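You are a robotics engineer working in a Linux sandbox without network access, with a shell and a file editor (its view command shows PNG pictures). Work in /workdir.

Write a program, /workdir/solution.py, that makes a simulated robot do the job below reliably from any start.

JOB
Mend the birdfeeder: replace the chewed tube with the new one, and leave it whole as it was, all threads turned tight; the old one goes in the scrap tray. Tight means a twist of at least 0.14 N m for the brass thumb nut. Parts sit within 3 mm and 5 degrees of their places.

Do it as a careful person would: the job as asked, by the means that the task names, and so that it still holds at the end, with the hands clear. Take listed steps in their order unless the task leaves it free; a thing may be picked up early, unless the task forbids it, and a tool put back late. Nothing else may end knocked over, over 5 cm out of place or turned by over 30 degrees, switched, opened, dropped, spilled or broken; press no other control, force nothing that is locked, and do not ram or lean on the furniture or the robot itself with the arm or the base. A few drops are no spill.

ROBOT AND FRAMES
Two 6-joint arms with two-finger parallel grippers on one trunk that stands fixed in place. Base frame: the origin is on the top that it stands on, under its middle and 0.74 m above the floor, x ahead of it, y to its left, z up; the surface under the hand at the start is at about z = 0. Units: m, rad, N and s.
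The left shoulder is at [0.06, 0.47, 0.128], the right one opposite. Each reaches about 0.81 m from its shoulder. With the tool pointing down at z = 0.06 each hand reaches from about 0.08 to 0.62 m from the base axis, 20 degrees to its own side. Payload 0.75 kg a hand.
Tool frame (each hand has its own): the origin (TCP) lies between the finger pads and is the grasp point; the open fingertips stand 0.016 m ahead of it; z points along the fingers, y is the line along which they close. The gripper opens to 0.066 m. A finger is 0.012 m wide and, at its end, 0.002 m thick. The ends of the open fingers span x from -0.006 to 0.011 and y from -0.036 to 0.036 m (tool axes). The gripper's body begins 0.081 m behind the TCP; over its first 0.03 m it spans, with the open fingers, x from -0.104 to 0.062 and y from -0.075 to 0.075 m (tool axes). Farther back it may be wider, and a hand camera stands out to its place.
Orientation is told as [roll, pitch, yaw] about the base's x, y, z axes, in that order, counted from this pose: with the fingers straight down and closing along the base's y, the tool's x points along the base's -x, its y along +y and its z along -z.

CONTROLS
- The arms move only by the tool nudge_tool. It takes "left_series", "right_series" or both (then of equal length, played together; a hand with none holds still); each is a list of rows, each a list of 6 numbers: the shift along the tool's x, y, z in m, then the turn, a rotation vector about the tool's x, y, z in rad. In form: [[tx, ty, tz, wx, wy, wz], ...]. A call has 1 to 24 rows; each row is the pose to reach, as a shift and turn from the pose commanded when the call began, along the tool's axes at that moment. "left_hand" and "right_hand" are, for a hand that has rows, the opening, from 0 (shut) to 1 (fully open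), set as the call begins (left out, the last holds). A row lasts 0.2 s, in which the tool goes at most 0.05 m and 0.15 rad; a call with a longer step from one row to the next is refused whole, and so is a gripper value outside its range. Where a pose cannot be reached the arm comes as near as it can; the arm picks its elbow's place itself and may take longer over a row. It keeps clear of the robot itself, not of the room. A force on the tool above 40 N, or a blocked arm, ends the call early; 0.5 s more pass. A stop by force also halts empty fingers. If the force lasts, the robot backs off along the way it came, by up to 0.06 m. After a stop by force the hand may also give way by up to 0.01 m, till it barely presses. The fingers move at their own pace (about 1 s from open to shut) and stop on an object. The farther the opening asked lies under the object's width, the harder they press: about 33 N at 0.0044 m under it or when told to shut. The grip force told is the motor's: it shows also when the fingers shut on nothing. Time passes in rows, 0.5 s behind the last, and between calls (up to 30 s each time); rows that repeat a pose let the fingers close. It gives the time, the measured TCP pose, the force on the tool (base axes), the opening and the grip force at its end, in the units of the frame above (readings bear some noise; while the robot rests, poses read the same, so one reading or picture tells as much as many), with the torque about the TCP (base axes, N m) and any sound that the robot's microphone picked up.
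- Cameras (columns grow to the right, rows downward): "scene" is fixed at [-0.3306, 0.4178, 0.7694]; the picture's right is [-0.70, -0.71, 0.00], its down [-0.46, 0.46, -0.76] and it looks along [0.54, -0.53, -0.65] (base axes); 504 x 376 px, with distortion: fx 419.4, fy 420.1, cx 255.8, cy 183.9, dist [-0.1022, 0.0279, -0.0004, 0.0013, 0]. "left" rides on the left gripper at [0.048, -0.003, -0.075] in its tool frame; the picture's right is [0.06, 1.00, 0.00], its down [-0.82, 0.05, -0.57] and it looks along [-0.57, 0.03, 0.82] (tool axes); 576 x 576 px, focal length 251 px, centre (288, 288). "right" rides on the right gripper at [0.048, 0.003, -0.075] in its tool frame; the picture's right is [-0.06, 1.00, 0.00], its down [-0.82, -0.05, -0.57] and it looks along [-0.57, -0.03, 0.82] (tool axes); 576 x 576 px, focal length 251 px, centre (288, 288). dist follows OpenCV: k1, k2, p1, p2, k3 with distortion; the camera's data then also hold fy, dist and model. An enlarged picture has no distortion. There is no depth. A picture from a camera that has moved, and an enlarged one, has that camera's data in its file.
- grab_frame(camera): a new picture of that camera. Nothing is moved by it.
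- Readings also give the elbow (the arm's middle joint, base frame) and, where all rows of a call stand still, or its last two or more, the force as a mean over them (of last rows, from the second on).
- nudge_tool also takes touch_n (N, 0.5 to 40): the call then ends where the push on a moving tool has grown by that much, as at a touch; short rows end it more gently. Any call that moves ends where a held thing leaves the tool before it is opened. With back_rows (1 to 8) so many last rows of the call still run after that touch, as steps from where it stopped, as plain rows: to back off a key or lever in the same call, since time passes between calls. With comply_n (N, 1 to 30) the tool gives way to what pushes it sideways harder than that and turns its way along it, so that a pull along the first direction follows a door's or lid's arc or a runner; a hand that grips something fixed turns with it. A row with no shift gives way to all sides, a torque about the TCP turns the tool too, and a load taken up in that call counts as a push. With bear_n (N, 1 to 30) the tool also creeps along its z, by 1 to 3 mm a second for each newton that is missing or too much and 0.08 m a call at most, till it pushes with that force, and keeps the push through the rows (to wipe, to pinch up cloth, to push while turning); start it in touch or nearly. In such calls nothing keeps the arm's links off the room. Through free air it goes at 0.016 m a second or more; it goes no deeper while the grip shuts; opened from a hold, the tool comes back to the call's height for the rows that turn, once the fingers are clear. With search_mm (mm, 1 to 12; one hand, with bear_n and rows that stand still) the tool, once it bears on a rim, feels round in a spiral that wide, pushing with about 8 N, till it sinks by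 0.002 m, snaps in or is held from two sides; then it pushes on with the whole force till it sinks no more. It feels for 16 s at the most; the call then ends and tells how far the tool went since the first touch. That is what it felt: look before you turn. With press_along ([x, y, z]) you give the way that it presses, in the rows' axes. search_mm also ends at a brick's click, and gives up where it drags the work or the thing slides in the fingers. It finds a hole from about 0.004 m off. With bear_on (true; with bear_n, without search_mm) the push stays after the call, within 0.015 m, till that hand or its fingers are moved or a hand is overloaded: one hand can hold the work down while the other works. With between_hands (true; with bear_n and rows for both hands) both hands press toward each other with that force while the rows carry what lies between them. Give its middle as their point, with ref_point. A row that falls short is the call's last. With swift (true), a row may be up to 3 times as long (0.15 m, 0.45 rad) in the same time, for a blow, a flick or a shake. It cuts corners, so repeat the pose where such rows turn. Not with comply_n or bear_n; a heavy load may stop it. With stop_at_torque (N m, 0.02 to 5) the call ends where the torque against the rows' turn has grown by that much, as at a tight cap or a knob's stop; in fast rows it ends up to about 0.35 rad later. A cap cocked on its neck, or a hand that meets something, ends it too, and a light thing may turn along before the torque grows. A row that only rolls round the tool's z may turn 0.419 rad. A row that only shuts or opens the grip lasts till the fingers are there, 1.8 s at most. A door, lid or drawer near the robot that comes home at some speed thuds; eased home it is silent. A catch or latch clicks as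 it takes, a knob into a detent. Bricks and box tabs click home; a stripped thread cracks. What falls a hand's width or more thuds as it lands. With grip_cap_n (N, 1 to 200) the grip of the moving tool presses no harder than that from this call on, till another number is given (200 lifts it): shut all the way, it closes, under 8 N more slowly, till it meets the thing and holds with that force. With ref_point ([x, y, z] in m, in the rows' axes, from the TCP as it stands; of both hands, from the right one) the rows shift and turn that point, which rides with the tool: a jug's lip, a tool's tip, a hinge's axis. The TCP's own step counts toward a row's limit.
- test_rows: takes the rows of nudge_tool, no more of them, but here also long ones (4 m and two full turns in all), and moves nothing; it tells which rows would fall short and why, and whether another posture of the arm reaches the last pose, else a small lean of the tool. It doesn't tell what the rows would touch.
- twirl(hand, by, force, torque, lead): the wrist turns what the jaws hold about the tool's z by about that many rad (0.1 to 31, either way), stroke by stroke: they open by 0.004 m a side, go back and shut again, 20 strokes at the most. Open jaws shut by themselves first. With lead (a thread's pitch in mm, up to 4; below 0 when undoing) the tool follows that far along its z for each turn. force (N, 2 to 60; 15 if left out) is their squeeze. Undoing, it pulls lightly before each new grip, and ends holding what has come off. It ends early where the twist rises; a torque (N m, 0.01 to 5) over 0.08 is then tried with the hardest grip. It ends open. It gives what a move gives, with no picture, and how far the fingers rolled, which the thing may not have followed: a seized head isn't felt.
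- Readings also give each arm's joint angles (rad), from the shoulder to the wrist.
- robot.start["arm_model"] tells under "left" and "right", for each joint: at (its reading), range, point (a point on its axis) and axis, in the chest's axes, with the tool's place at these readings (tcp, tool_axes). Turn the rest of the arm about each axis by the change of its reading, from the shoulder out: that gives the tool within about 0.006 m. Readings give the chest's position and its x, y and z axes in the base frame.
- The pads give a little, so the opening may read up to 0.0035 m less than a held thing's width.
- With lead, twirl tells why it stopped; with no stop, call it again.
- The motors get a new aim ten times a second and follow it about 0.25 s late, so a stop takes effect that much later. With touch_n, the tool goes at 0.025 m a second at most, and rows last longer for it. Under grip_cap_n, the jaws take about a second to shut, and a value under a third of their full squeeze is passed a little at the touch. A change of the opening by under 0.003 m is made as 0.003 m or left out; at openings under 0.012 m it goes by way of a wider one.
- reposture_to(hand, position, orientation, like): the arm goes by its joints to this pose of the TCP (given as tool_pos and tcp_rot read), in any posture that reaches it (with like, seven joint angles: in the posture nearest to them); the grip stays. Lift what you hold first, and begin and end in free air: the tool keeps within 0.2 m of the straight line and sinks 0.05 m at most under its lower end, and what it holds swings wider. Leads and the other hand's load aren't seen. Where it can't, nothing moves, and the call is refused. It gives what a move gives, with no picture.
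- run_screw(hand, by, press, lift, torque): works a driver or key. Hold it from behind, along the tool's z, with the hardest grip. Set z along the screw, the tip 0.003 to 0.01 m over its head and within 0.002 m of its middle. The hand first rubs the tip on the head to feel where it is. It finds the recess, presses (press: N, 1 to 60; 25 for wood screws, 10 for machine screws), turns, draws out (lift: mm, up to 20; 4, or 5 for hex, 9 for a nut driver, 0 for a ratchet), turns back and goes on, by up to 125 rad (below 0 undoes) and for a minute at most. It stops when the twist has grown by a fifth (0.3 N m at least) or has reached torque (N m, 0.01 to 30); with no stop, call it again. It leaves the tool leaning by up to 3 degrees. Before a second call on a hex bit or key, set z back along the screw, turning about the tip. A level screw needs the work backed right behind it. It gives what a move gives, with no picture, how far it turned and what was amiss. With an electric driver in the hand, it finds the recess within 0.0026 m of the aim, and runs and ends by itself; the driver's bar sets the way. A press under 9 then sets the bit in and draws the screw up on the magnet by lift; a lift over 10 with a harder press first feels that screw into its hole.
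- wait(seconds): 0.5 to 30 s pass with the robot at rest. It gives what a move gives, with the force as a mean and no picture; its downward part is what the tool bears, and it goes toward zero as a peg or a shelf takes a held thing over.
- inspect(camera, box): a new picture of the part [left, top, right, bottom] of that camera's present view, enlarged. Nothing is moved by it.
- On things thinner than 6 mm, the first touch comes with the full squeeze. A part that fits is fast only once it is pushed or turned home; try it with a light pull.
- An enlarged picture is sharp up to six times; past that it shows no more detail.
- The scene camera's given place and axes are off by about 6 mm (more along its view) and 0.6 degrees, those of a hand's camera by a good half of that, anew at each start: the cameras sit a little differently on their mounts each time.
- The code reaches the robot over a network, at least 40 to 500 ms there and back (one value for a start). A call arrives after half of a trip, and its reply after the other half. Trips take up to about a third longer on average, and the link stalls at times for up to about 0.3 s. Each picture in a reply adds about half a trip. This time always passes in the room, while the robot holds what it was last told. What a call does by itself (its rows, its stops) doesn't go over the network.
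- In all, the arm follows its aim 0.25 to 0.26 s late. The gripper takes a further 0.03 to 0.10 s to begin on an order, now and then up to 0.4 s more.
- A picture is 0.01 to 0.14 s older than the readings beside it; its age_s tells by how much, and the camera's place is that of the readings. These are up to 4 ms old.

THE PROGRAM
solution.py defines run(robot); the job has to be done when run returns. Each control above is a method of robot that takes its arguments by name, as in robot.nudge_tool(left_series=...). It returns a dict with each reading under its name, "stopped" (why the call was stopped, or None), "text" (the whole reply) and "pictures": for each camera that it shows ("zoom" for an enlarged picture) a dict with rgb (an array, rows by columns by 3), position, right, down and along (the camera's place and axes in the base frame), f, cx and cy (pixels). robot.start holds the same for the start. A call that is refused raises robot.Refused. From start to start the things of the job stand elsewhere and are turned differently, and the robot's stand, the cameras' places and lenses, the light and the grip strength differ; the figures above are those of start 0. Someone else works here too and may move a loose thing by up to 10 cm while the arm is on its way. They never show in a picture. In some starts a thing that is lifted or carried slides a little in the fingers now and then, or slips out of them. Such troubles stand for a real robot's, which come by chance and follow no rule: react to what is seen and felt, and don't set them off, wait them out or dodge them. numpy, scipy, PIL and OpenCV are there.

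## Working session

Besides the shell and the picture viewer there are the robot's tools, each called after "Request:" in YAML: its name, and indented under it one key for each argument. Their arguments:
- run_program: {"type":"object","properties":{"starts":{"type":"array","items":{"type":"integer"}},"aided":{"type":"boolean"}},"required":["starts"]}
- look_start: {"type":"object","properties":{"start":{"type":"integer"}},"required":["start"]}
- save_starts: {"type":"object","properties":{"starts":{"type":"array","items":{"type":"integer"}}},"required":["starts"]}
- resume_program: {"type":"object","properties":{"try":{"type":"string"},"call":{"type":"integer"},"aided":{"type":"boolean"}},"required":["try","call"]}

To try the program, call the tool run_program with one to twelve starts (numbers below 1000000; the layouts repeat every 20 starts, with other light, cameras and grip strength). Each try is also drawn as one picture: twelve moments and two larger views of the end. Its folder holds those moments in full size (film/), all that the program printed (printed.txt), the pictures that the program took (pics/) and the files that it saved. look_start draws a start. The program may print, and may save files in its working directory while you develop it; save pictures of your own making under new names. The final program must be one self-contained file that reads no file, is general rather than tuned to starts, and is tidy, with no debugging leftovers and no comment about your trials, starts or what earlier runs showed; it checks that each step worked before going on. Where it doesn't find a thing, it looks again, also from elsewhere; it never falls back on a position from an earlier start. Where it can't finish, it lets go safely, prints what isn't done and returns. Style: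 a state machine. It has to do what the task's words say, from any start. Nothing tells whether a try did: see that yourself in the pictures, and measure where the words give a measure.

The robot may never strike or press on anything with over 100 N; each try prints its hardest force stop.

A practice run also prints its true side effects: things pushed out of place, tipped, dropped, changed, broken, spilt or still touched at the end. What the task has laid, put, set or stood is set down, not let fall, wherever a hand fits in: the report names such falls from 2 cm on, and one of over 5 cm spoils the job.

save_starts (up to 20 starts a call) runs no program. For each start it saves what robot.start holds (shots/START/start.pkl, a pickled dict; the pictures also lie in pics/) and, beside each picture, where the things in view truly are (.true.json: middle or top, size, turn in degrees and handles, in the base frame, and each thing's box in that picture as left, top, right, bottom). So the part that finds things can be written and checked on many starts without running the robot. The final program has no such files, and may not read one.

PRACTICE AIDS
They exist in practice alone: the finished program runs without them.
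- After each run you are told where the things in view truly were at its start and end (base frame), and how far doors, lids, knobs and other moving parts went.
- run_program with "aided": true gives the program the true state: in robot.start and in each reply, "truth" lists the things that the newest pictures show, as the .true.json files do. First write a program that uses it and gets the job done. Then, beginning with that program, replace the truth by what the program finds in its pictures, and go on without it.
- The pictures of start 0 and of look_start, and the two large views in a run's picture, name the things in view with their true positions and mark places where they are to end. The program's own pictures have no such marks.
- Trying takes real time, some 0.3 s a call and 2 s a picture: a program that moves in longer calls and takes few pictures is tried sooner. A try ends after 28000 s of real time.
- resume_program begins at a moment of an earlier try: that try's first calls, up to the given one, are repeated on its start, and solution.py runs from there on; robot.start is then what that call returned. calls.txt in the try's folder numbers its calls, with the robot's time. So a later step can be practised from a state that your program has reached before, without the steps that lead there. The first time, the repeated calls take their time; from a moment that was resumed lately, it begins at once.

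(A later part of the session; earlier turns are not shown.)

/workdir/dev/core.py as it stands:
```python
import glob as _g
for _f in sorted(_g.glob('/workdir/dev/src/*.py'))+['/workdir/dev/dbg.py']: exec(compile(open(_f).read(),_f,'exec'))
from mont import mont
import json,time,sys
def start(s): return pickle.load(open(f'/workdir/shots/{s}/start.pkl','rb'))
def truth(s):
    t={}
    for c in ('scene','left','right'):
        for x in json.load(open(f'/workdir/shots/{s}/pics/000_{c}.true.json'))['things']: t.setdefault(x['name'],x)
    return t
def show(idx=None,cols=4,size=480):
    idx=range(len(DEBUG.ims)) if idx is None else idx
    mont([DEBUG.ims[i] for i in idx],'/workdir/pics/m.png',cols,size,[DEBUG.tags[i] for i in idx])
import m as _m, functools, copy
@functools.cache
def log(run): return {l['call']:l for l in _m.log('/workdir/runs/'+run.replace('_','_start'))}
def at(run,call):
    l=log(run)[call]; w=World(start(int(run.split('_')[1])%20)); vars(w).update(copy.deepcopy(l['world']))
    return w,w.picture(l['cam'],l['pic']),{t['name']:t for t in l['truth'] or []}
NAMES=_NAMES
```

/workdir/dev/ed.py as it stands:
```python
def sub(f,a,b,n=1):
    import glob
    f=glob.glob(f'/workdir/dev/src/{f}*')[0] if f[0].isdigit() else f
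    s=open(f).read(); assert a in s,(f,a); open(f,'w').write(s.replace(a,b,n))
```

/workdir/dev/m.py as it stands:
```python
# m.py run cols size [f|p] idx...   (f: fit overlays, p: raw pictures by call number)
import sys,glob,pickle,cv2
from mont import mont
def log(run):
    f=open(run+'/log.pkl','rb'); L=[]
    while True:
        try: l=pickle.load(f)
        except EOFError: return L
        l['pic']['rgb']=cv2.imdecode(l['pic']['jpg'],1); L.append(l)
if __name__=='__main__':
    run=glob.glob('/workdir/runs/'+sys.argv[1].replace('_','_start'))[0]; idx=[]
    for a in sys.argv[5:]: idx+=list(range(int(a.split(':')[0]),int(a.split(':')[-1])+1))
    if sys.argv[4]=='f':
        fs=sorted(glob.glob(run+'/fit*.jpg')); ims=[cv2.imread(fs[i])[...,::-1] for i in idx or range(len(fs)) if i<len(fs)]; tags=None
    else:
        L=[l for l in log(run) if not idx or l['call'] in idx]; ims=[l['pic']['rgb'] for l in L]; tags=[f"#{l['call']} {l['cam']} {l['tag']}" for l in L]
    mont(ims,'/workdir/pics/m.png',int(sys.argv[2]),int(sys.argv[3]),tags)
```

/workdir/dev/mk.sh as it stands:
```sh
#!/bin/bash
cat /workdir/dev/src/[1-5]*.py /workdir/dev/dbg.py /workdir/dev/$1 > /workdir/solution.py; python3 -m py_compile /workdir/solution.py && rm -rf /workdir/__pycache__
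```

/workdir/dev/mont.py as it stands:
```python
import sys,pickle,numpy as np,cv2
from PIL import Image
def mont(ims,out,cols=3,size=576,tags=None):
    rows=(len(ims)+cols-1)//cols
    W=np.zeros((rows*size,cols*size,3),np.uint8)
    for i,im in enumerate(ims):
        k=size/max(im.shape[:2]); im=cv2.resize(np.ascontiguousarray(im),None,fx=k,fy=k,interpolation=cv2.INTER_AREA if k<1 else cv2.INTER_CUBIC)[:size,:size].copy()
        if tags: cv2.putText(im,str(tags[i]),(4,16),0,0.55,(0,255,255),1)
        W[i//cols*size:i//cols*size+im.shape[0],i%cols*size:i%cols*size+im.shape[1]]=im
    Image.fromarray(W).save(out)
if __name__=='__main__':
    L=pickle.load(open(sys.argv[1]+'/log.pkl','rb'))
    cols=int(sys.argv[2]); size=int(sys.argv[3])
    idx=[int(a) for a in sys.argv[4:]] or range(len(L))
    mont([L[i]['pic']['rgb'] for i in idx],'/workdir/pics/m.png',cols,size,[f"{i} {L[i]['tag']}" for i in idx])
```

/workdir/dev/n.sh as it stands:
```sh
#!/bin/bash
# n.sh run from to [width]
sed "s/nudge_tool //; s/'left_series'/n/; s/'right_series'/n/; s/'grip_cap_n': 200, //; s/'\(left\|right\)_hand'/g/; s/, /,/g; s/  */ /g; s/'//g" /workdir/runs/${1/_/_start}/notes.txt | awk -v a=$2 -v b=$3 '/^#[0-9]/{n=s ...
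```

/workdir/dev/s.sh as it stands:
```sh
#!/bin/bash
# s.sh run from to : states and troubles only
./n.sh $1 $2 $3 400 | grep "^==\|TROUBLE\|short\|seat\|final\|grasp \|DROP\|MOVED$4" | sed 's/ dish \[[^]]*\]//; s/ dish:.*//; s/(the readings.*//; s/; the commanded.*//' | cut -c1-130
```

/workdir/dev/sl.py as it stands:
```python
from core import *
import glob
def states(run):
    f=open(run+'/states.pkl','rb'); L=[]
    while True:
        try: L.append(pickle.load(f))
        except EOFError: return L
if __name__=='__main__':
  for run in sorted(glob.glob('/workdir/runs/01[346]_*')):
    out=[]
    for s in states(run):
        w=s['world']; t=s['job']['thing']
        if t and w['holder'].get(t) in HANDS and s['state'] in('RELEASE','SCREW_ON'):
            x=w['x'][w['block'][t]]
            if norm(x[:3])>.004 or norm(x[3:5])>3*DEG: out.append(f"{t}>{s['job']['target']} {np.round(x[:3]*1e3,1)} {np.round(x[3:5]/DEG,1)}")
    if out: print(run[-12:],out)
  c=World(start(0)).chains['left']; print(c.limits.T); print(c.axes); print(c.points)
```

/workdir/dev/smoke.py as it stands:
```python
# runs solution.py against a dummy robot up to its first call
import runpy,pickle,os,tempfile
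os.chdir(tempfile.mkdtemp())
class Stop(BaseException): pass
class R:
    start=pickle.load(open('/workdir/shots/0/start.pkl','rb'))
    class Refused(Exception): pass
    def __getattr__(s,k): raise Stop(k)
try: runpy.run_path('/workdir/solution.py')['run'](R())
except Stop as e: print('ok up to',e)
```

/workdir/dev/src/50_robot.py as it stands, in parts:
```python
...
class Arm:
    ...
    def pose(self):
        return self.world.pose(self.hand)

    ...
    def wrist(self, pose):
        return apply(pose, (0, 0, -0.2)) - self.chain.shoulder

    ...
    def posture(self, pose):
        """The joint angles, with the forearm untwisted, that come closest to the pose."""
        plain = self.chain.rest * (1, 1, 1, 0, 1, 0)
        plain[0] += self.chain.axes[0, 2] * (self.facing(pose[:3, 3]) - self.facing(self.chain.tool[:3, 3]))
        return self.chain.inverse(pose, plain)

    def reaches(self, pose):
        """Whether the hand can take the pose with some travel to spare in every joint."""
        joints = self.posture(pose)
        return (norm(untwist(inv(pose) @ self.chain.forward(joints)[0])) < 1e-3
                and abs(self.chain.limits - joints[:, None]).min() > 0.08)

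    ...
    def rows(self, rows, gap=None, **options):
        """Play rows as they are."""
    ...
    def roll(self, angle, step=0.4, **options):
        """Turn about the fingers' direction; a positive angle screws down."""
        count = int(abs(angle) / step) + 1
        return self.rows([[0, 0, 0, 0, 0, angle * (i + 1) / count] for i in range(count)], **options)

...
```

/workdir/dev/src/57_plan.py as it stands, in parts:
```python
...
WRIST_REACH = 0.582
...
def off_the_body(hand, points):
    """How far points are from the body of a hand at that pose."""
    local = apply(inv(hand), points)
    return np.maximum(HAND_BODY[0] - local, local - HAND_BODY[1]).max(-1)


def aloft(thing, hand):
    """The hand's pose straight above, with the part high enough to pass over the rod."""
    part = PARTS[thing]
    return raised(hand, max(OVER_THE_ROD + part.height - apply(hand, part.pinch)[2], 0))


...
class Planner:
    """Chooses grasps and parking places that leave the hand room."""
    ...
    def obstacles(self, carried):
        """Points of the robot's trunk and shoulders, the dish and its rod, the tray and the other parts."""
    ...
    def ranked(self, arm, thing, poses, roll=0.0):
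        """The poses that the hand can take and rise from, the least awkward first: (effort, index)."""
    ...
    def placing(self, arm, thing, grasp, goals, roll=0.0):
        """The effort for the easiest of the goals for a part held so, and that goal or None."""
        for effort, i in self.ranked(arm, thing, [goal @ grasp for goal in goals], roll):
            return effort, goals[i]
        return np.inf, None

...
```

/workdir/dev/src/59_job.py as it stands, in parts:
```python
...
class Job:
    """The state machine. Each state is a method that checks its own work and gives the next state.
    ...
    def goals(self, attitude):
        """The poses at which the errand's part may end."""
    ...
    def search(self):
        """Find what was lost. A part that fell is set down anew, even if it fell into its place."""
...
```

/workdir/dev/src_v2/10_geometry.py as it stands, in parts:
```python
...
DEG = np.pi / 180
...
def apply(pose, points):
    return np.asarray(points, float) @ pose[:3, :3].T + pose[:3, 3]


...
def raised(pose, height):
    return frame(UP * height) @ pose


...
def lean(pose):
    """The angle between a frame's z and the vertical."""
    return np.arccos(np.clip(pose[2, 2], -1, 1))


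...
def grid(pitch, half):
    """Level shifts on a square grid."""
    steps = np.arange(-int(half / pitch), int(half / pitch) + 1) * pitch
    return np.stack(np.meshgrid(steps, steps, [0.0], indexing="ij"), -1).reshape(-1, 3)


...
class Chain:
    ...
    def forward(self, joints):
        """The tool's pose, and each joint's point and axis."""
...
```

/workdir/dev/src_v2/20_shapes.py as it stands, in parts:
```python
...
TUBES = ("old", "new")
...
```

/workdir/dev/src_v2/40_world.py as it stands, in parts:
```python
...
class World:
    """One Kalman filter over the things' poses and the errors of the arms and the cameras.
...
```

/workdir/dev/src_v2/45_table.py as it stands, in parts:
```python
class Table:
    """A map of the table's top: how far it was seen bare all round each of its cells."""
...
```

```bash
cd /workdir/dev; cat t1.py; python3 t1.py '023_*' | cut -c1-330
```

```text
import sys,re,glob
for run in sys.argv[1:]:
  for d in sorted(glob.glob('/workdir/runs/'+run.replace('_','_start'))):
    on=False;o=''
    for l in open(d+'/notes.txt'):
        if l.startswith('== SCREW_ON'): on=True
        if l.startswith('== WITHDRAW'): break
        if not on: continue
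        if l.startswith('== TIGHTEN') or l.startswith('== INSPECT'):
            y=re.findall(r'\] y(-?\d+)\.0',l); o+=f"\n  {l.split()[1][:3]} {'/'.join(y)}"
        m=re.match(r'\s+above (\S+)',l)
        if m:
            y=re.findall(r'\] y(-?\d+)\.0',l); o+=f" |{float(m[1]):.1f} {'/'.join(y)}"
        m=re.match(r'#\d+ .*series\': (\d+).* p \[.*\s(\S+)\s*\] roll (\S+) F \[.*, (\S+)\] T \[.*, (\S+)\] gap (\S+) (\S+)(.*)',l)
        if m and 'stop_at' in l: o+=f" F{float(m[4]):.0f}{'!' if 'STOP' in l else ''}"; g=m[7]
        elif m and 'TIG' in o and 'INS' not in o and 'grip_cap' not in l and m[1] in '12': o+=f"{' ;' if m[1]=='2' else ''} {float(m[2])%10:.1f}:{float(m[4]):.0f}:{float(m[5])*100:.0f}:{m[6][1:]}"
    if o: print(d.split('start')[1],g[:4],o)
200 32.9  |3.8  F6 |3.5  F1 |3.0  F5 |2.5  F3 |2.0  F0 |1.6  F4 |1.1  F12 |0.5  F16 |0.0  F6!
  TIG  6.1:0:-1:0.3 ; 6.6:13:1:5.1 6.6:12:16:5.1 6.6:10:19:5.1 6.6:9:22:5.1 6.6:9:28:5.1 6.5:2:26:5.1 6.6:1:-13:5.1 6.6:0:-7:5.1
  INS 
201 32.0  |3.9  F15 |3.5  F1 |3.1  F5 |2.6  F5 |2.1  F11 |1.5  F12 |1.1  F15 |0.5  F18 |-0.0  F2!
  TIG  7.4:1:-5:0.3 ; 7.4:20:-1:4.8 7.1:15:25:4.5 6.6:19:17:4.5 6.4:13:13:4.2 5.9:16:23:4.2 5.4:10:29:4.2 5.3:13:35:4.2 5.2:3:-17:4.2 5.2:4:-15:4.2
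  INS 
202 33.3  |4.0  F3 |3.6  F7 |3.1  F2 |2.6  F1 |2.0  F-1 |1.5  F2 |1.0  F2 |0.5  F4 |-0.1  F5!
  TIG  7.6:-3:3:0.3 ; 7.8:14:-6:4.6 7.8:9:24:4.6 7.7:7:24:4.6 7.9:8:17:4.6 7.7:11:16:4.4 7.6:9:23:4.4 7.6:7:34:4.4 7.5:4:36:4.4 7.5:4:-22:4.4 7.5:4:-16:4.4
  INS 
203 33.1  |3.9  F4 |3.6  F0 |3.1  F9 |2.6  F7 |2.1  F6 |1.5  F0 |1.0  F4 |0.5  F5 |-0.0  F-0!
  TIG  7.1:-1:-1:0.3 ; 4.7:9:1:5.1 4.7:11:9:5.1 4.7:-1:20:5.1 4.7:3:22:5.1 4.7:3:25:5.1 4.7:2:28:5.1 4.7:-0:23:5.1 4.6:3:23:5.1 4.4:3:23:5.1 4.4:0:-2:5.1 ; 4.9:-1:1:0.0 ; 6.0:9:-2:4.4 6.0:2:22:4.2 6.0:1:18:4.2 6.0:1:18:4.2 6.0:1:23:4.2 6.0:4:33:4.2 6.0:-0:23:4.2 6.0:0:23:4.2 5.7:3:32:4.2 5.8:-4:1:4.2 ; 6.0:-1:-1:0.3 ; 7.2:10:0:5
  INS 
204 32.9  |3.9  F4 |3.4  F7 |2.9  F9 |2.4  F1 |1.8  F3 |1.3  F-0 |0.8  F13 |0.2  F10 |-0.2  F5!
  TIG  7.0:-2:-5:9.9 ; 7.1:14:-3:4.7 7.1:12:18:4.7 7.2:14:27:4.7 7.1:10:30:4.8 7.1:5:-12:4.7 7.1:5:-11:4.7
  INS 
205 31.0  |4.0  F1 |3.6  F2 |3.1  F2 |2.6  F0 |2.1  F-0 |1.6  F3 |1.1  F5 |0.5  F3 |0.0  F6!
  TIG  ; 6.9:0:-1:0.3 ; 6.2:9:3:5.0 6.2:3:22:5.0 6.2:4:22:5.0 6.2:7:23:5.0 6.2:3:28:5.0 6.2:3:33:5.0 6.2:-4:-1:5.0 6.2:-1:-3:5.0
  INS 
206 30.7  |4.0  F4 |3.6  F0 |3.0  F2 |2.6  F0 |2.0  F1 |1.5  F1 |1.0  F8 |0.4  F10 |-0.1  F6!
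  TIG  8.2:1:-1:0.5 ; 5.4:8:-6:4.8 5.3:4:20:4.5 5.3:4:23:4.5 5.3:4:27:4.5 5.3:8:16:4.1 5.2:9:20:4.5 5.1:4:27:4.1 5.1:6:33:4.1 5.1:-0:-9:4.1 5.1:0:-7:4.1
  INS 
207 33.0  |4.0  F0 |3.6  F3 |3.1  F0 |2.7  F7 |2.2  F5 |1.7  F4 |1.2  F10 |0.6  F10 |0.1  F-0!
  TIG  7.7:1:0:0.2 ; 5.6:10:4:5.0 5.6:5:18:5.0 5.6:5:19:5.0 5.6:4:26:5.0 5.5:5:28:5.0 5.5:0:-1:5.0 5.5:-0:0:5.0
  INS 
208 33.0  |4.0  F8 |3.6  F9 |3.1  F12 |2.6  F11 |2.0  F6 |1.5  F12 |1.0  F11 |0.4  F14 |-0.1  F-0!
  TIG  7.0:1:1:0.3 ; 7.0:20:3:5.1 7.0:21:13:5.1 6.8:21:18:5.1 6.7:19:22:5.1 6.1:17:23:5.3 5.7:14:21:5.1 5.0:13:15:5.1 4.8:14:3:4.6 4.5:13:13:4.5 4.5:0:-15:4.3 ; 4.6:2:-3:0.3 ; 4.9:17:5:4.3 4.9:18:28:4.3 4.8:12:34:4.3 4.9:0:-2:4.3 4.9:0:0:4.3
  INS 
209 33.6  |4.0  F3 |3.6  F4 |3.1  F5 |2.7  F5 |2.2  F2 |1.6  F9 |1.1  F15 |0.5  F10 |0.0  F-1!
  TIG  ; 7.1:1:-3:9.7 ; 5.5:10:0:5.0 5.5:2:12:5.0 5.5:2:13:5.0 5.5:4:13:5.0 5.5:2:24:5.0 5.4:8:16:5.0 5.3:2:10:4.6 5.3:0:18:4.3 5.3:0:20:4.3 5.3:-0:-2:4.3 ; 5.5:-1:2:0.3 ; 7.3:6:2:4.3 7.3:4:25:4.3 7.3:4:26:4.3 7.3:-1:5:4.3 7.3:1:2:4.3
  INS 
```

```bash
cd /workdir/dev; ./s.sh 023_203 200 330 | grep -v "roof\|nut" | head -30; ./s.sh 023_204 150 330 | grep -v "== GRASP\|== LOWER\|short" | head -30
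```

```text
== CHOOSE old >tray c203 t423 est [ 153.2 -238.5 63.9] y-121 t0.0 old:?
 grasp left 6.943 [ 0. 0.1 77.8]
== REACH new >dish c203 t423 est [253.4 224.4 59.9] y-34 t0.1 new:?
== GRASP new >dish c207 t432 est [253.7 224. 60. ] y-33 t0.2 new:?
== LIFT new >dish c211 t441 est [253.8 224. 59.9] y-33 t0.2 new:?
== CARRY new >dish c213 t446 est [252.6 224.9 245.3] y-33 t0.4 new:?
TROUBLE the new tube has slid too far in the fingers
== RECOVER new >dish c213 t446 est [252.6 224.9 245.3] y-33 t0.4 new:?
== SEARCH new >dish c228 t473 est [126.4 238.6 60. ] y-55 t0.0 new:?
== CHOOSE new >dish c237 t503 est [126. 240.2 60.3] y-56 t0.2 new:?
 grasp left 6.895 [ 0. 0.2 78.1]
== REACH new >dish c237 t503 est [126. 240.2 60.3] y-56 t0.2 new:?
== GRASP new >dish c241 t512 est [126.3 240.4 60.1] y-55 t0.3 new:?
== LIFT new >dish c245 t520 est [126.2 240. 60.2] y-55 t0.3 new:?
== CARRY new >dish c247 t525 est [126.6 240.3 247.5] y-54 t0.2 new:?
== SEAT new >dish c251 t533 est [150.5 26.2 245.6] y-89 t0.7 new:?
 seat 0.637 0.248 0.095 new:?
== RELEASE new >dish c265 t553 est [151.2 28.3 66.2] y-89 t0.1 new:?
== CHOOSE new >dish c270 t560 est [151.1 28.8 66. ] y-89 t0.1 new:?
 grasp left 1.106 [ 0. -0. 5.2]
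 grasp left 0.131 [0. 0. 4.1]
== CHOOSE nut >None c150 t277 est [ 250.7 -358.8 19.8] y-75 t0.0 nut:?
 grasp right 2.631 [ 0. 0.1 -2.6]
== REACH roof >None c150 t277 est [157.2 -26. 142. ] y0 t0.1 roof:?
== LIFT roof >None c162 t297 est [157.3 -26. 141.9] y0 t0.1 roof:?
== CARRY roof >None c165 t299 est [157.4 -25.7 208.4] y0 t0.1 roof:?
== RELEASE roof >None c171 t311 est [ 271.5 -551.4 22.8] y-90 t0.2 roof:?
== CHOOSE roof >None c175 t316 est [ 271.4 -551.2 23.5] y-90 t0.0 roof:?
 grasp left 11.916 [-19.9 -2.5 -7.9]
== REACH old >tray c175 t316 est [157. -27. 65.7] y-87 t0.0 old:?
== LIFT old >tray c189 t341 est [153. -25.9 65.9] y-85 t0.1 old:?
TROUBLE the left hand was stopped: stopped in row 11 (left hand): the held thing left the tool
== RECOVER old >tray c190 t344 est [153.8 -24. 180.3] y-85 t0.5 old:?
== SEARCH old >tray c193 t348 est [153.8 -26.3 60. ] y0 t0.0 old:?
== CHOOSE old >tray c202 t372 est [155.2 -23.8 67.1] y-90 t0.0 old:?
 grasp left 11.615 [-19.9 -1.9 -10.8]
== REACH old >tray c202 t372 est [155.2 -23.8 67.1] y-90 t0.0 old:?
== LIFT old >tray c213 t389 est [153.8 -24.6 65.9] y-92 t0.0 old:?
== CARRY old >tray c216 t393 est [153.2 -22.8 247.4] y-92 t0.1 old:?
== RELEASE old >tray c222 t403 est [150.8 240.6 63.5] y-60 t0.8 old:?
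== CHOOSE old >tray c226 t408 est [151.1 240.5 63.2] y-60 t0.0 old:?
 grasp right 7.669 [1.1 0.5 8.5]
== REACH new >dish c226 t408 est [ 109.1 -268.4 59.6] y70 t1.2 new:?
== LIFT new >dish c234 t421 est [ 110. -269.5 59.7] y70 t0.0 new:?
== CARRY new >dish c236 t425 est [ 110.1 -270.2 243.7] y70 t0.1 new:?
== SEAT new >dish c241 t436 est [155.4 -24.1 238.9] y-85 t0.4 new:?
 seat 0.404 0.224 0.061 new:?
== RELEASE new >dish c252 t446 est [154.5 -25.9 66.1] y-85 t0.1 new:?
== CHOOSE new >dish c257 t452 est [154.2 -26. 66.1] y-85 t0.1 new:?
 grasp right 2.746 [-0. -0. 5.6]
== REACH roof >dish c257 t452 est [ 271.6 -549.4 23.3] y-90 t0.0 roof:?
```

View /workdir/runs/023_start203/film.png

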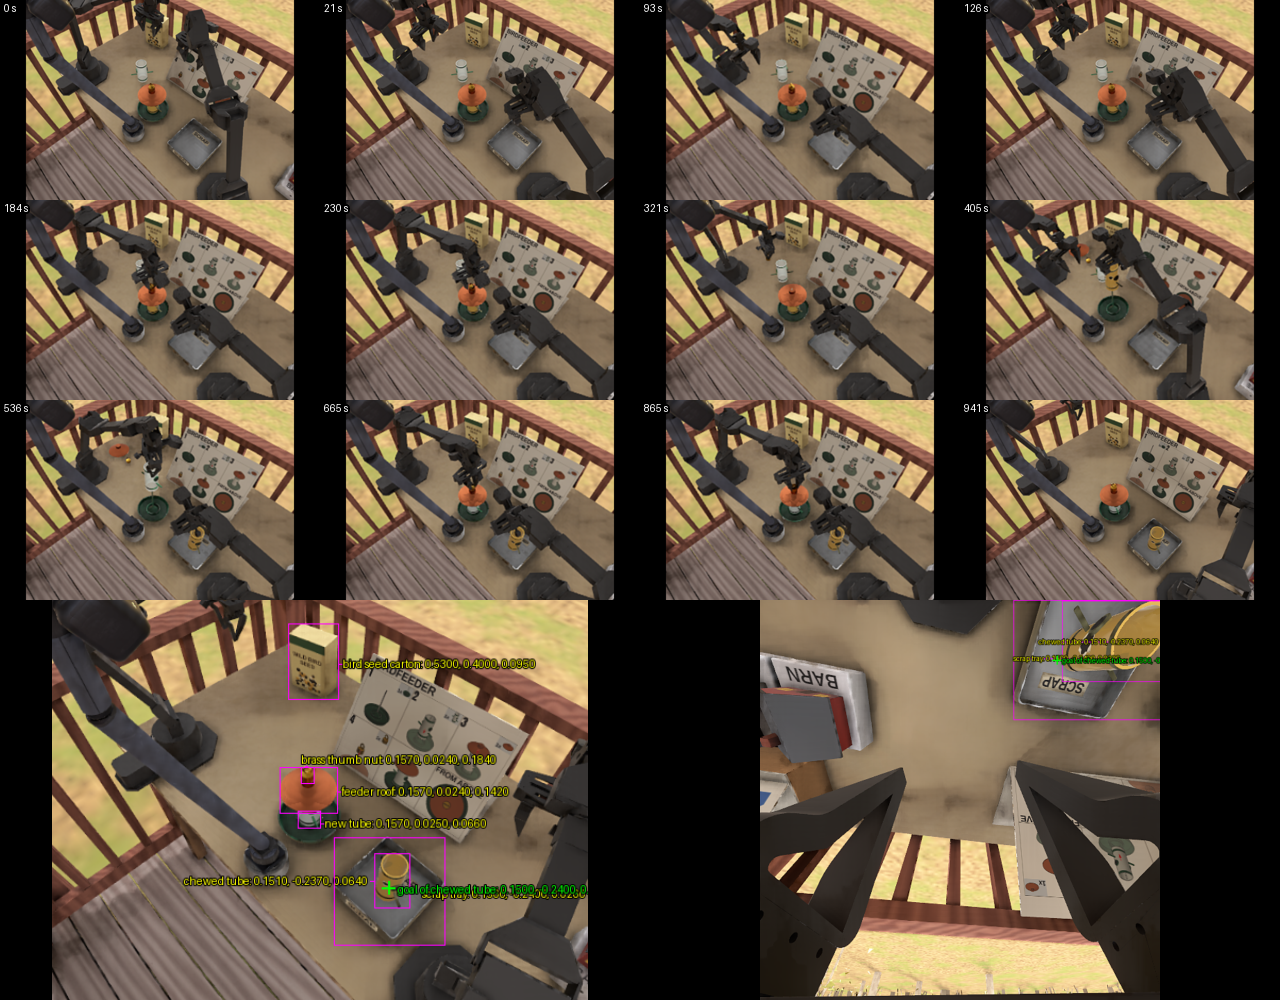

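```bash
cd /workdir/dev; python3 - <<'E'
import re,glob,numpy as np
o=[]
for d in sorted(glob.glob('/workdir/runs/02[123]_*')):
    T=[float(re.search(r'T \[.*, (\S+)\] gap',l)[1]) for l in open(d+'/notes.txt') if 'stop_at' in l and l[0]=='#' and 'STOP' not in l]
    if T: o.append(f"{d.split('start')[1]}:{np.mean(T):.3f}±{np.std(T):.3f}")
print(' '.join(o))
from core import *
from sl import states
for d in sorted(glob.glob('/workdir/runs/023_*')):
  n=int(d[-3:]); o=str(n)
  for s in states(d):
    if s['state'] in('CARRY',) and s['job']['thing'] in TUBES:
        class R: start=start(n%20)
        job=Job(R); w=job.world; vars(w).update(copy.deepcopy(s['world']))
        for k,v in s['job'].items(): setattr(job,k,job.rig.arms.get(v) if k in('arm','fitter','scrapper') else copy.copy(v))
        t=Table.__new__(Table); t.cells=grid(t.PITCH,.8); t.room=s['room'].astype(float); P=job.planner=Planner(w,t); P.clutter=s['clutter'].astype(float)
        a=job.arm; th=job.thing; ob=P.obstacles(th)
        if th=='old':
            H=raised(a.pose,.108-a.pose[2,3]); o+=f" old t{180-lean(H)/DEG:.0f} room{off_the_body(H,ob).min()*1e3:.0f} w{norm(a.wrist(aloft(th,H)))*1e3:.0f}"; continue
        for g in job.goals(job.attitude):
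            H=g@inv(w.pose(th))@a.pose
            o+=f" | t{180-lean(H)/DEG:.0f} room{off_the_body(H,ob).min()*1e3:.0f} w{norm(a.wrist(aloft(th,H)))*1e3:.0f} r{a.posture(H)[5]/DEG:.0f} {int(a.reaches(H))}{int(a.reaches(aloft(th,H)))}"
  print(o)
E
```

```text
15:0.059±0.023 19:0.048±0.014 102:0.039±0.024 103:0.050±0.036 108:0.036±0.026 110:0.041±0.032 114:0.046±0.022 119:0.037±0.026 200:0.031±0.018 201:0.042±0.050 202:0.049±0.021 203:0.041±0.022 204:0.039±0.020 205:0.045±0.031 206:0.048±0.031 207:0.058±0.014 208:0.030±0.017 209:0.026±0.026
200 old t19 room13 w570 | t1 room13 w579 r19 11 | t1 room13 w578 r-160 11
201 old t30 room17 w579 | t0 room14 w546 r1 11 | t0 room14 w541 r-175 00
202 old t20 room13 w568 | t1 room12 w585 r-40 11 | t1 room13 w581 r141 11
203 old t19 room13 w565 | t0 room14 w583 r49 11 | t0 room-12 w579 r-131 11 | t0 room13 w582 r49 11 | t0 room-12 w579 r-131 11
204 old t19 room13 w565 | t0 room16 w580 r148 11 | t0 room16 w585 r-32 11
205 old t20 room13 w573 | t0 room-6 w576 r-100 11 | t0 room13 w578 r79 11
206 old t20 room14 w571 | t0 room12 w579 r3 11 | t0 room12 w577 r-175 00
207 old t20 room13 w567 | t0 room9 w579 r-145 11 | t0 room13 w580 r34 11
208 old t30 room19 w575 | t0 room13 w541 r137 11 | t0 room-6 w543 r-42 11
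209 old t19 room13 w581 | t1 room12 w579 r93 11 | t1 room-1 w576 r-86 11
```

```bash
cd /workdir/dev; PYTHONPATH=. python3 - <<'E'
from ed import sub
sub('50','''    @property
    def rolled(self):''','''    @property
    def push(self):
        return self.rig.readings[f"{self.hand}_force"][2]

    @property
    def torque(self):
        return self.rig.readings[f"{self.hand}_ft_torque"][2]

    @property
    def rolled(self):''')
sub('50','''    def roll(self, angle, step=0.4, **options):''','''    def roll(self, angle, step=0.4, sink=0.0, **options):''')
sub('50','''        return self.rows([[0, 0, 0, 0, 0, angle * (i + 1) / count] for i in range(count)], **options)''',
'''        return self.rows(np.outer(np.arange(1, count + 1) / count, (0, 0, sink, 0, 0, angle)), **options)''')
sub('59','''        The feeder may turn along before the first mark is reached, so each new grip asks for a little less.
        """
        for enough in np.linspace(0.25, 0.19, 5):''','''        The hand keeps bearing down, so that the feeder does not turn along. The fingers may slip on the nut
        before the first mark is reached, so each new grip asks for a little less.
        """
        for enough in np.linspace(0.24, 0.195, 4):''')
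sub('59','''                self.arm.roll(0.06)
                twists.append(self.rig.readings[f"{self.arm.hand}_ft_torque"][2])''','''                self.arm.roll(0.06, sink=0.001 * (self.arm.push < 7))
                twists.append(self.arm.torque)''')
sub('57','''    def ranked(self, arm, thing, poses, roll=0.0):
        """The poses that the hand can take and rise from, the least awkward first: (effort, index)."""''',
'''    def ranked(self, arm, thing, poses, roll=0.0, spare=SPARE):
        """The poses that the hand can take and rise from with so much to spare, the easiest first: (effort, index)."""''')
sub('57','> WRIST_REACH:','> WRIST_REACH - spare:')
sub('57','            if room > 0:','            if room > spare - 0.005:')
sub('57','WRIST_REACH = 0.582\n','SPARE = 0.008\nWRIST_REACH = 0.59\n')
sub('57','def placing(self, arm, thing, grasp, goals, roll=0.0):','def placing(self, arm, thing, grasp, goals, roll=0.0, spare=SPARE):')
sub('57','for goal in goals], roll):','for goal in goals], roll, spare):')
sub('59','''        goal = self.planner.placing(arm, thing, inv(world.pose(thing)) @ arm.pose, self.goals(self.attitude), roll)[1]
''','''        grasp = inv(world.pose(thing)) @ arm.pose
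        _, goal = self.planner.placing(arm, thing, grasp, self.goals(self.attitude), roll, spare=0)
''')
E
python3 - <<'E'
from core import *
c=World(start(0)).chains['left']
for q in np.linspace(*c.limits[2],12):
    j=c.rest.copy(); j[2]=q; P=c.forward(j)[0]; print(f"{q:.2f}:{norm(apply(P,(0,0,-.2))-c.shoulder):.4f}",end=' ')
E
grep -h "   grasp" ../runs/023_*/notes.txt | awk '$3>5{printf "%s ",$3}'; echo; for s in 200 205; do ./s.sh 023_$s 0 1000 | grep "^==" | awk '{printf "%s %s %s|",substr($2,1,4),$3,$6}'; echo; done
```

```text
0.03:0.6039 0.31:0.6049 0.59:0.5941 0.87:0.5717 1.15:0.5382 1.43:0.4942 1.71:0.4406 1.99:0.3784 2.27:0.3089 2.55:0.2333 2.83:0.1533 3.11:0.0703 13.288 5.853 15.302 6.851 12.701 9.283 13.126 6.943 6.895 11.916 11.615 7.669 12.581 6.508 12.760 6.081 14.718 6.380 14.101 7.070 18.311 8.384 
SURV None t0|CALI None t46|CHOO None t149|REAC nut t149|UNSC nut t158|LIFT nut t312|CARR nut t314|LOWE nut t322|RELE nut t328|CHOO nut t333|REAC roof t333|GRAS roof t344|LIFT roof t355|CARR roof t358|LOWE roof t367|RELE roof t373|CHOO roof t378|REAC old t378|GRAS old t392|LIFT old t399|CARR old t404|LOWE old t410|RELE old t417|CHOO old t422|REAC new t422|GRAS new t430|LIFT new t440|CARR new t444|SEAT new t453|RELE new t468|CHOO new t474|REAC roof t474|GRAS roof t486|LIFT roof t496|CARR roof t500|SEAT roof t508|RELE roof t519|CHOO roof t526|REAC nut t526|GRAS nut t538|LIFT nut t543|CARR nut t548|SEAT nut t554|RELE nut t589|CHOO nut t594|REAC nut t594|SCRE nut t602|TIGH nut t748|INSP nut t775|WITH nut t788|
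SURV None t0|CALI None t47|CHOO None t147|REAC nut t147|UNSC nut t156|LIFT nut t316|CARR nut t318|LOWE nut t325|RELE nut t332|CHOO nut t336|REAC roof t336|GRAS roof t347|LIFT roof t358|CARR roof t360|LOWE roof t369|RELE roof t375|CHOO roof t380|REAC old t380|GRAS old t395|LIFT old t408|CARR old t413|LOWE old t418|RELE old t425|CHOO old t430|REAC new t430|GRAS new t438|LIFT new t447|CARR new t452|SEAT new t460|RELE new t477|CHOO new t483|REAC roof t483|GRAS roof t495|LIFT roof t510|CARR roof t514|SEAT roof t522|RELE roof t532|CHOO roof t539|REAC nut t539|GRAS nut t549|LIFT nut t558|CARR nut t563|SEAT nut t568|RELE nut t592|CHOO nut t597|REAC nut t597|SCRE nut t604|TIGH nut t769|INSP nut t800|WITH nut t813|
```

```bash
cd /workdir/dev; ./mk.sh e0.py && python3 smoke.py; df -h /workdir | tail -1
```

```text
ok up to nudge_tool
/dev/vda        252G  8.5G   73G  11% /
```

Request:
run_program:
  starts: [210,211,212,213,214,215,216,217,218,219,223,229]

```text
start 210: the program ran to its end; ended at 666 s after 407 calls; force stops 0; side effects: none; picture: runs/024_start210/film.png
truly, at the start (base frame, m): new tube middle [0.109, 0.312, 0.06], turned 175.0 degrees; feeder roof middle [0.15, 0.03, 0.142], turned -90.0 degrees; brass thumb nut middle [0.15, 0.03, 0.184], turned -90.0 degrees; chewed tube middle [0.15, 0.03, 0.066], turned -90.0 degrees; scrap top [0.15, -0.24, 0.004], turned -90.0 degrees; feeder leaflet middle [0.429, 0.024, 0.133], turned -80.0 degrees; feeder dish middle [0.15, 0.03, 0.086], turned -90.0 degrees; bird seed carton middle [0.53, 0.4, 0.095], turned -78.0 degrees; scrap tray middle [0.15, -0.24, 0.02], turned -90.0 degrees
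truly, at the end (base frame, m): new tube middle [0.152, 0.029, 0.066], turned -90.0 degrees; feeder roof middle [0.151, 0.028, 0.142], turned -98.0 degrees; brass thumb nut middle [0.151, 0.029, 0.184], turned 153.0 degrees; chewed tube middle [0.152, -0.236, 0.064], turned -165.0 degrees; scrap top [0.15, -0.24, 0.004], turned -90.0 degrees; bird seed carton middle [0.53, 0.4, 0.095], turned -78.0 degrees; scrap tray middle [0.15, -0.24, 0.02], turned -90.0 degrees
REACH: the thumb nut is not where it was
   twists [0.18, 0.21, 0.25, 0.28]
The feeder is mended.

start 211: the program ran to its end; ended at 692 s after 412 calls; force stops 0; side effects: none; picture: runs/024_start211/film.png
truly, at the start (base frame, m): new tube middle [0.072, 0.181, 0.06], turned -18.0 degrees; feeder roof middle [0.15, 0.03, 0.142], turned -90.0 degrees; brass thumb nut middle [0.15, 0.03, 0.184], turned -90.0 degrees; chewed tube middle [0.15, 0.03, 0.066], turned -90.0 degrees; scrap top [0.15, -0.24, 0.004], turned -90.0 degrees; feeder leaflet middle [0.395, -0.1, 0.133], turned -92.0 degrees; feeder dish middle [0.15, 0.03, 0.086], turned -90.0 degrees; scrap tray middle [0.15, -0.24, 0.02], turned -90.0 degrees; bird seed carton middle [0.53, 0.4, 0.095], turned -78.0 degrees
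truly, at the end (base frame, m): new tube middle [0.155, 0.033, 0.066], turned 86.0 degrees; feeder roof middle [0.155, 0.032, 0.142], turned -105.0 degrees; brass thumb nut middle [0.155, 0.033, 0.184], turned 149.0 degrees; chewed tube middle [0.152, -0.239, 0.064], turned -106.0 degrees; scrap top [0.15, -0.24, 0.004], turned -90.0 degrees; bird seed carton middle [0.53, 0.4, 0.095], turned -78.0 degrees; scrap tray middle [0.15, -0.24, 0.02], turned -90.0 degrees; feeder leaflet middle [0.395, -0.1, 0.133], turned -92.0 degrees
REACH: the thumb nut is not where it was
   twists [0.21, 0.29, 0.31]
The feeder is mended.

start 212: the program ran to its end; ended at 824 s after 398 calls; force stops 0; side effects: none; picture: runs/024_start212/film.png
truly, at the start (base frame, m): new tube middle [0.153, 0.238, 0.06], turned -163.0 degrees; feeder roof middle [0.15, 0.03, 0.142], turned -90.0 degrees; brass thumb nut middle [0.15, 0.03, 0.184], turned -90.0 degrees; chewed tube middle [0.15, 0.03, 0.066], turned -90.0 degrees; scrap top [0.15, -0.24, 0.004], turned -90.0 degrees; feeder leaflet middle [0.409, -0.088, 0.133], turned -79.0 degrees; feeder dish middle [0.15, 0.03, 0.086], turned -90.0 degrees; scrap tray middle [0.15, -0.24, 0.02], turned -90.0 degrees; bird seed carton middle [0.53, 0.4, 0.095], turned -78.0 degrees
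truly, at the end (base frame, m): new tube middle [0.151, 0.03, 0.066], turned -94.0 degrees; feeder roof middle [0.151, 0.029, 0.142], turned -101.0 degrees; brass thumb nut middle [0.151, 0.029, 0.184], turned 147.0 degrees; chewed tube middle [0.15, -0.236, 0.064], turned -105.0 degrees; scrap top [0.15, -0.24, 0.004], turned -90.0 degrees; bird seed carton middle [0.53, 0.4, 0.095], turned -78.0 degrees; scrap tray middle [0.15, -0.24, 0.02], turned -90.0 degrees; feeder leaflet middle [0.409, -0.088, 0.133], turned -79.0 degrees
REACH: the roof is not where it was
   twists [0.16, 0.2, 0.21, 0.28, 0.3]
The feeder is mended.

start 213: the program ran to its end; ended at 670 s after 421 calls; force stops 0; side effects: none; picture: runs/024_start213/film.png
truly, at the start (base frame, m): new tube middle [0.16, 0.242, 0.06], turned -53.0 degrees; feeder roof middle [0.15, 0.03, 0.142], turned -90.0 degrees; brass thumb nut middle [0.15, 0.03, 0.184], turned -90.0 degrees; chewed tube middle [0.15, 0.03, 0.066], turned -90.0 degrees; scrap top [0.15, -0.24, 0.004], turned -90.0 degrees; feeder leaflet middle [0.423, -0.094, 0.133], turned -102.0 degrees; feeder dish middle [0.15, 0.03, 0.086], turned -90.0 degrees; scrap tray middle [0.15, -0.24, 0.02], turned -90.0 degrees
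truly, at the end (base frame, m): new tube middle [0.151, 0.03, 0.066], turned -92.0 degrees; feeder roof middle [0.151, 0.029, 0.142], turned -99.0 degrees; brass thumb nut middle [0.151, 0.03, 0.184], turned 147.0 degrees; chewed tube middle [0.152, -0.237, 0.064], turned -120.0 degrees; scrap top [0.15, -0.24, 0.004], turned -90.0 degrees; bird seed carton middle [0.53, 0.4, 0.095], turned -78.0 degrees; scrap tray middle [0.15, -0.24, 0.02], turned -90.0 degrees; feeder leaflet middle [0.423, -0.094, 0.133], turned -102.0 degrees
REACH: the thumb nut is not where it was
   twists [0.16, 0.17, 0.25, 0.23, 0.23, 0.15, 0.06, 0.07]
   twists [0.31, 0.38]
The feeder is mended.

start 214: the program ran to its end; ended at 779 s after 467 calls; force stops 0; side effects: none; picture: runs/024_start214/film.png
truly, at the start (base frame, m): new tube middle [0.11, 0.213, 0.06], turned 55.0 degrees; feeder roof middle [0.15, 0.03, 0.142], turned -90.0 degrees; brass thumb nut middle [0.15, 0.03, 0.184], turned -90.0 degrees; chewed tube middle [0.15, 0.03, 0.066], turned -90.0 degrees; scrap top [0.15, -0.24, 0.004], turned -90.0 degrees; feeder leaflet middle [0.385, -0.09, 0.133], turned -85.0 degrees; feeder dish middle [0.15, 0.03, 0.086], turned -90.0 degrees; scrap tray middle [0.15, -0.24, 0.02], turned -90.0 degrees
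truly, at the end (base frame, m): new tube middle [0.152, 0.027, 0.066], turned 87.0 degrees; feeder roof middle [0.152, 0.027, 0.142], turned -100.0 degrees; brass thumb nut middle [0.152, 0.027, 0.184], turned -49.0 degrees; chewed tube middle [0.15, -0.236, 0.064], turned -135.0 degrees; scrap top [0.15, -0.24, 0.004], turned -90.0 degrees; bird seed carton middle [0.53, 0.4, 0.095], turned -78.0 degrees; scrap tray middle [0.15, -0.24, 0.02], turned -90.0 degrees; feeder leaflet middle [0.385, -0.09, 0.133], turned -85.0 degrees
LIFT: the left hand was stopped: stopped in row 8 (left hand): the held thing left the tool; the commanded pose is now the measured one
   twists [0.23, 0.24, 0.26, 0.12, 0.31, 0.33]
The feeder is mended.

start 215: the program ran to its end; ended at 739 s after 390 calls; force stops 0; side effects: none; picture: runs/024_start215/film.png
truly, at the start (base frame, m): new tube middle [0.073, 0.232, 0.06], turned 100.0 degrees; feeder roof middle [0.15, 0.03, 0.142], turned -90.0 degrees; brass thumb nut middle [0.15, 0.03, 0.184], turned -90.0 degrees; chewed tube middle [0.15, 0.03, 0.066], turned -90.0 degrees; scrap top [0.15, -0.24, 0.004], turned -90.0 degrees; feeder leaflet middle [0.446, 0.086, 0.133], turned -86.0 degrees; feeder dish middle [0.15, 0.03, 0.086], turned -90.0 degrees; scrap tray middle [0.15, -0.24, 0.02], turned -90.0 degrees; bird seed carton middle [0.53, 0.4, 0.095], turned -78.0 degrees
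truly, at the end (base frame, m): new tube middle [0.152, 0.028, 0.066], turned 89.0 degrees; feeder roof middle [0.152, 0.028, 0.142], turned -100.0 degrees; brass thumb nut middle [0.152, 0.028, 0.184], turned 150.0 degrees; chewed tube middle [0.151, -0.237, 0.064], turned -136.0 degrees; scrap top [0.15, -0.24, 0.004], turned -90.0 degrees; bird seed carton middle [0.53, 0.4, 0.095], turned -78.0 degrees; scrap tray middle [0.15, -0.24, 0.02], turned -90.0 degrees; feeder leaflet middle [0.446, 0.086, 0.133], turned -86.0 degrees
   twists [0.25, 0.32]
The feeder is mended.

start 216: the program ran to its end; ended at 1025 s after 482 calls; force stops 1, the hardest at 63 N; side effects: none; picture: runs/024_start216/film.png
truly, at the start (base frame, m): new tube middle [0.176, 0.176, 0.06], turned 156.0 degrees; feeder roof middle [0.15, 0.03, 0.142], turned -90.0 degrees; brass thumb nut middle [0.15, 0.03, 0.184], turned -90.0 degrees; chewed tube middle [0.15, 0.03, 0.066], turned -90.0 degrees; scrap top [0.15, -0.24, 0.004], turned -90.0 degrees; feeder leaflet middle [0.445, -0.071, 0.133], turned -95.0 degrees; feeder dish middle [0.15, 0.03, 0.086], turned -90.0 degrees; scrap tray middle [0.15, -0.24, 0.02], turned -90.0 degrees; bird seed carton middle [0.53, 0.4, 0.095], turned -78.0 degrees
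truly, at the end (base frame, m): new tube middle [0.152, 0.03, 0.066], turned 87.0 degrees; feeder roof middle [0.151, 0.03, 0.142], turned -98.0 degrees; brass thumb nut middle [0.152, 0.031, 0.184], turned -88.0 degrees; chewed tube middle [0.151, -0.237, 0.064], turned -135.0 degrees; scrap top [0.15, -0.24, 0.004], turned -90.0 degrees; bird seed carton middle [0.53, 0.4, 0.095], turned -78.0 degrees; scrap tray middle [0.15, -0.24, 0.02], turned -90.0 degrees; feeder leaflet middle [0.445, -0.071, 0.133], turned -95.0 degrees
CARRY: the left hand was stopped: stopped in row 12 (left hand): the held thing left the tool; the commanded pose is now the measured one
REACH: the left hand was stopped: stopped in row 3 (left hand): the force on the tool passed its limit at 63 N (the readings are from after the stop); the commanded pose is now the measured one
LOWER: the left hand was stopped: stopped in row 8 (left hand): the held thing left the tool; the commanded pose is now the measured one
REACH: the left hand was stopped: out of reach
   twists [0.25, 0.3]
The feeder is mended.

start 217: the program ran to its end; ended at 651 s after 401 calls; force stops 0; side effects: none; picture: runs/024_start217/film.png
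truly, at the start (base frame, m): new tube middle [0.087, 0.207, 0.06], turned 41.0 degrees; feeder roof middle [0.15, 0.03, 0.142], turned -90.0 degrees; brass thumb nut middle [0.15, 0.03, 0.184], turned -90.0 degrees; chewed tube middle [0.15, 0.03, 0.066], turned -90.0 degrees; scrap top [0.15, -0.24, 0.004], turned -90.0 degrees; feeder leaflet middle [0.429, 0.047, 0.133], turned -82.0 degrees; feeder dish middle [0.15, 0.03, 0.086], turned -90.0 degrees; bird seed carton middle [0.53, 0.4, 0.095], turned -78.0 degrees; scrap tray middle [0.15, -0.24, 0.02], turned -90.0 degrees
truly, at the end (base frame, m): new tube middle [0.154, 0.02, 0.066], turned 87.0 degrees; feeder roof middle [0.153, 0.021, 0.142], turned -97.0 degrees; brass thumb nut middle [0.153, 0.021, 0.184], turned 157.0 degrees; chewed tube middle [0.152, -0.237, 0.064], turned -151.0 degrees; scrap top [0.15, -0.24, 0.004], turned -90.0 degrees; bird seed carton middle [0.53, 0.4, 0.095], turned -78.0 degrees; scrap tray middle [0.15, -0.24, 0.02], turned -90.0 degrees
   twists [0.2, 0.18, 0.08, 0.16, 0.25, 0.24, 0.3, 0.32]
The feeder is mended.

start 218: the program ran to its end; ended at 675 s after 403 calls; force stops 0; side effects: none; picture: runs/024_start218/film.png
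truly, at the start (base frame, m): new tube middle [0.064, 0.228, 0.06], turned 61.0 degrees; feeder roof middle [0.15, 0.03, 0.142], turned -90.0 degrees; brass thumb nut middle [0.15, 0.03, 0.184], turned -90.0 degrees; chewed tube middle [0.15, 0.03, 0.066], turned -90.0 degrees; scrap top [0.15, -0.24, 0.004], turned -90.0 degrees; feeder leaflet middle [0.388, -0.02, 0.133], turned -99.0 degrees; feeder dish middle [0.15, 0.03, 0.086], turned -90.0 degrees; scrap tray middle [0.15, -0.24, 0.02], turned -90.0 degrees; bird seed carton middle [0.53, 0.4, 0.095], turned -78.0 degrees
truly, at the end (base frame, m): new tube middle [0.152, 0.03, 0.066], turned 88.0 degrees; feeder roof middle [0.152, 0.03, 0.142], turned -101.0 degrees; brass thumb nut middle [0.153, 0.03, 0.184], turned 157.0 degrees; chewed tube middle [0.15, -0.236, 0.064], turned -44.0 degrees; scrap top [0.15, -0.24, 0.004], turned -90.0 degrees; bird seed carton middle [0.53, 0.4, 0.095], turned -78.0 degrees; scrap tray middle [0.15, -0.24, 0.02], turned -90.0 degrees
   twists [0.2, 0.25, 0.17, 0.07, 0.22, 0.23, 0.32, 0.3]
The feeder is mended.

start 219: the program ran to its end; ended at 690 s after 389 calls; force stops 0; side effects: none; picture: runs/024_start219/film.png
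truly, at the start (base frame, m): new tube middle [0.274, -0.235, 0.06], turned 134.0 degrees; feeder roof middle [0.15, -0.03, 0.142], turned 90.0 degrees; brass thumb nut middle [0.15, -0.03, 0.184], turned 90.0 degrees; chewed tube middle [0.15, -0.03, 0.066], turned 90.0 degrees; scrap top [0.15, 0.24, 0.004], turned 90.0 degrees; feeder dish middle [0.15, -0.03, 0.086], turned 90.0 degrees; scrap tray middle [0.15, 0.24, 0.02], turned 90.0 degrees
truly, at the end (base frame, m): new tube middle [0.152, -0.028, 0.066], turned 89.0 degrees; feeder roof middle [0.152, -0.029, 0.142], turned 95.0 degrees; brass thumb nut middle [0.152, -0.029, 0.184], turned 128.0 degrees; chewed tube middle [0.15, 0.236, 0.064], turned 135.0 degrees; scrap top [0.15, 0.24, 0.004], turned 90.0 degrees; scrap tray middle [0.15, 0.24, 0.02], turned 90.0 degrees
   twists [0.17, 0.27, 0.29]
The feeder is mended.

start 223: the program ran to its end; ended at 705 s after 389 calls; force stops 0; side effects: none; picture: runs/024_start223/film.png
truly, at the start (base frame, m): new tube middle [0.252, 0.225, 0.06], turned 147.0 degrees; feeder roof middle [0.15, 0.03, 0.142], turned -90.0 degrees; brass thumb nut middle [0.15, 0.03, 0.184], turned -90.0 degrees; chewed tube middle [0.15, 0.03, 0.066], turned -90.0 degrees; scrap top [0.15, -0.24, 0.004], turned -90.0 degrees; feeder leaflet middle [0.454, -0.069, 0.133], turned -87.0 degrees; feeder dish middle [0.15, 0.03, 0.086], turned -90.0 degrees; scrap tray middle [0.15, -0.24, 0.02], turned -90.0 degrees; bird seed carton middle [0.53, 0.4, 0.095], turned -78.0 degrees
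truly, at the end (base frame, m): new tube middle [0.152, 0.03, 0.066], turned 92.0 degrees; feeder roof middle [0.152, 0.03, 0.142], turned -91.0 degrees; brass thumb nut middle [0.152, 0.03, 0.184], turned -30.0 degrees; chewed tube middle [0.151, -0.237, 0.064], turned -135.0 degrees; scrap top [0.15, -0.24, 0.004], turned -90.0 degrees; bird seed carton middle [0.53, 0.4, 0.095], turned -78.0 degrees; scrap tray middle [0.15, -0.24, 0.02], turned -90.0 degrees
   twists [0.19, 0.19, 0.23, 0.29, 0.31]
The feeder is mended.

start 229: the program ran to its end; ended at 773 s after 414 calls; force stops 0; side effects: none; picture: runs/024_start229/film.png
truly, at the start (base frame, m): new tube middle [0.08, 0.189, 0.06], turned 158.0 degrees; feeder roof middle [0.15, 0.03, 0.142], turned -90.0 degrees; brass thumb nut middle [0.15, 0.03, 0.184], turned -90.0 degrees; chewed tube middle [0.15, 0.03, 0.066], turned -90.0 degrees; scrap top [0.15, -0.24, 0.004], turned -90.0 degrees; feeder leaflet middle [0.429, 0.028, 0.133], turned -94.0 degrees; scrap tray middle [0.15, -0.24, 0.02], turned -90.0 degrees; feeder dish middle [0.15, 0.03, 0.086], turned -90.0 degrees; bird seed carton middle [0.53, 0.4, 0.095], turned -78.0 degrees
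truly, at the end (base frame, m): new tube middle [0.152, 0.031, 0.066], turned 88.0 degrees; feeder roof middle [0.153, 0.031, 0.142], turned -78.0 degrees; brass thumb nut middle [0.153, 0.032, 0.184], turned 145.0 degrees; chewed tube middle [0.151, -0.238, 0.064], turned -120.0 degrees; scrap top [0.15, -0.24, 0.004], turned -90.0 degrees; bird seed carton middle [0.53, 0.4, 0.095], turned -78.0 degrees; scrap tray middle [0.15, -0.24, 0.02], turned -90.0 degrees
REACH: the roof is not where it was
   twists [0.17, 0.19, 0.21, 0.27, 0.36]
The feeder is mended.
```

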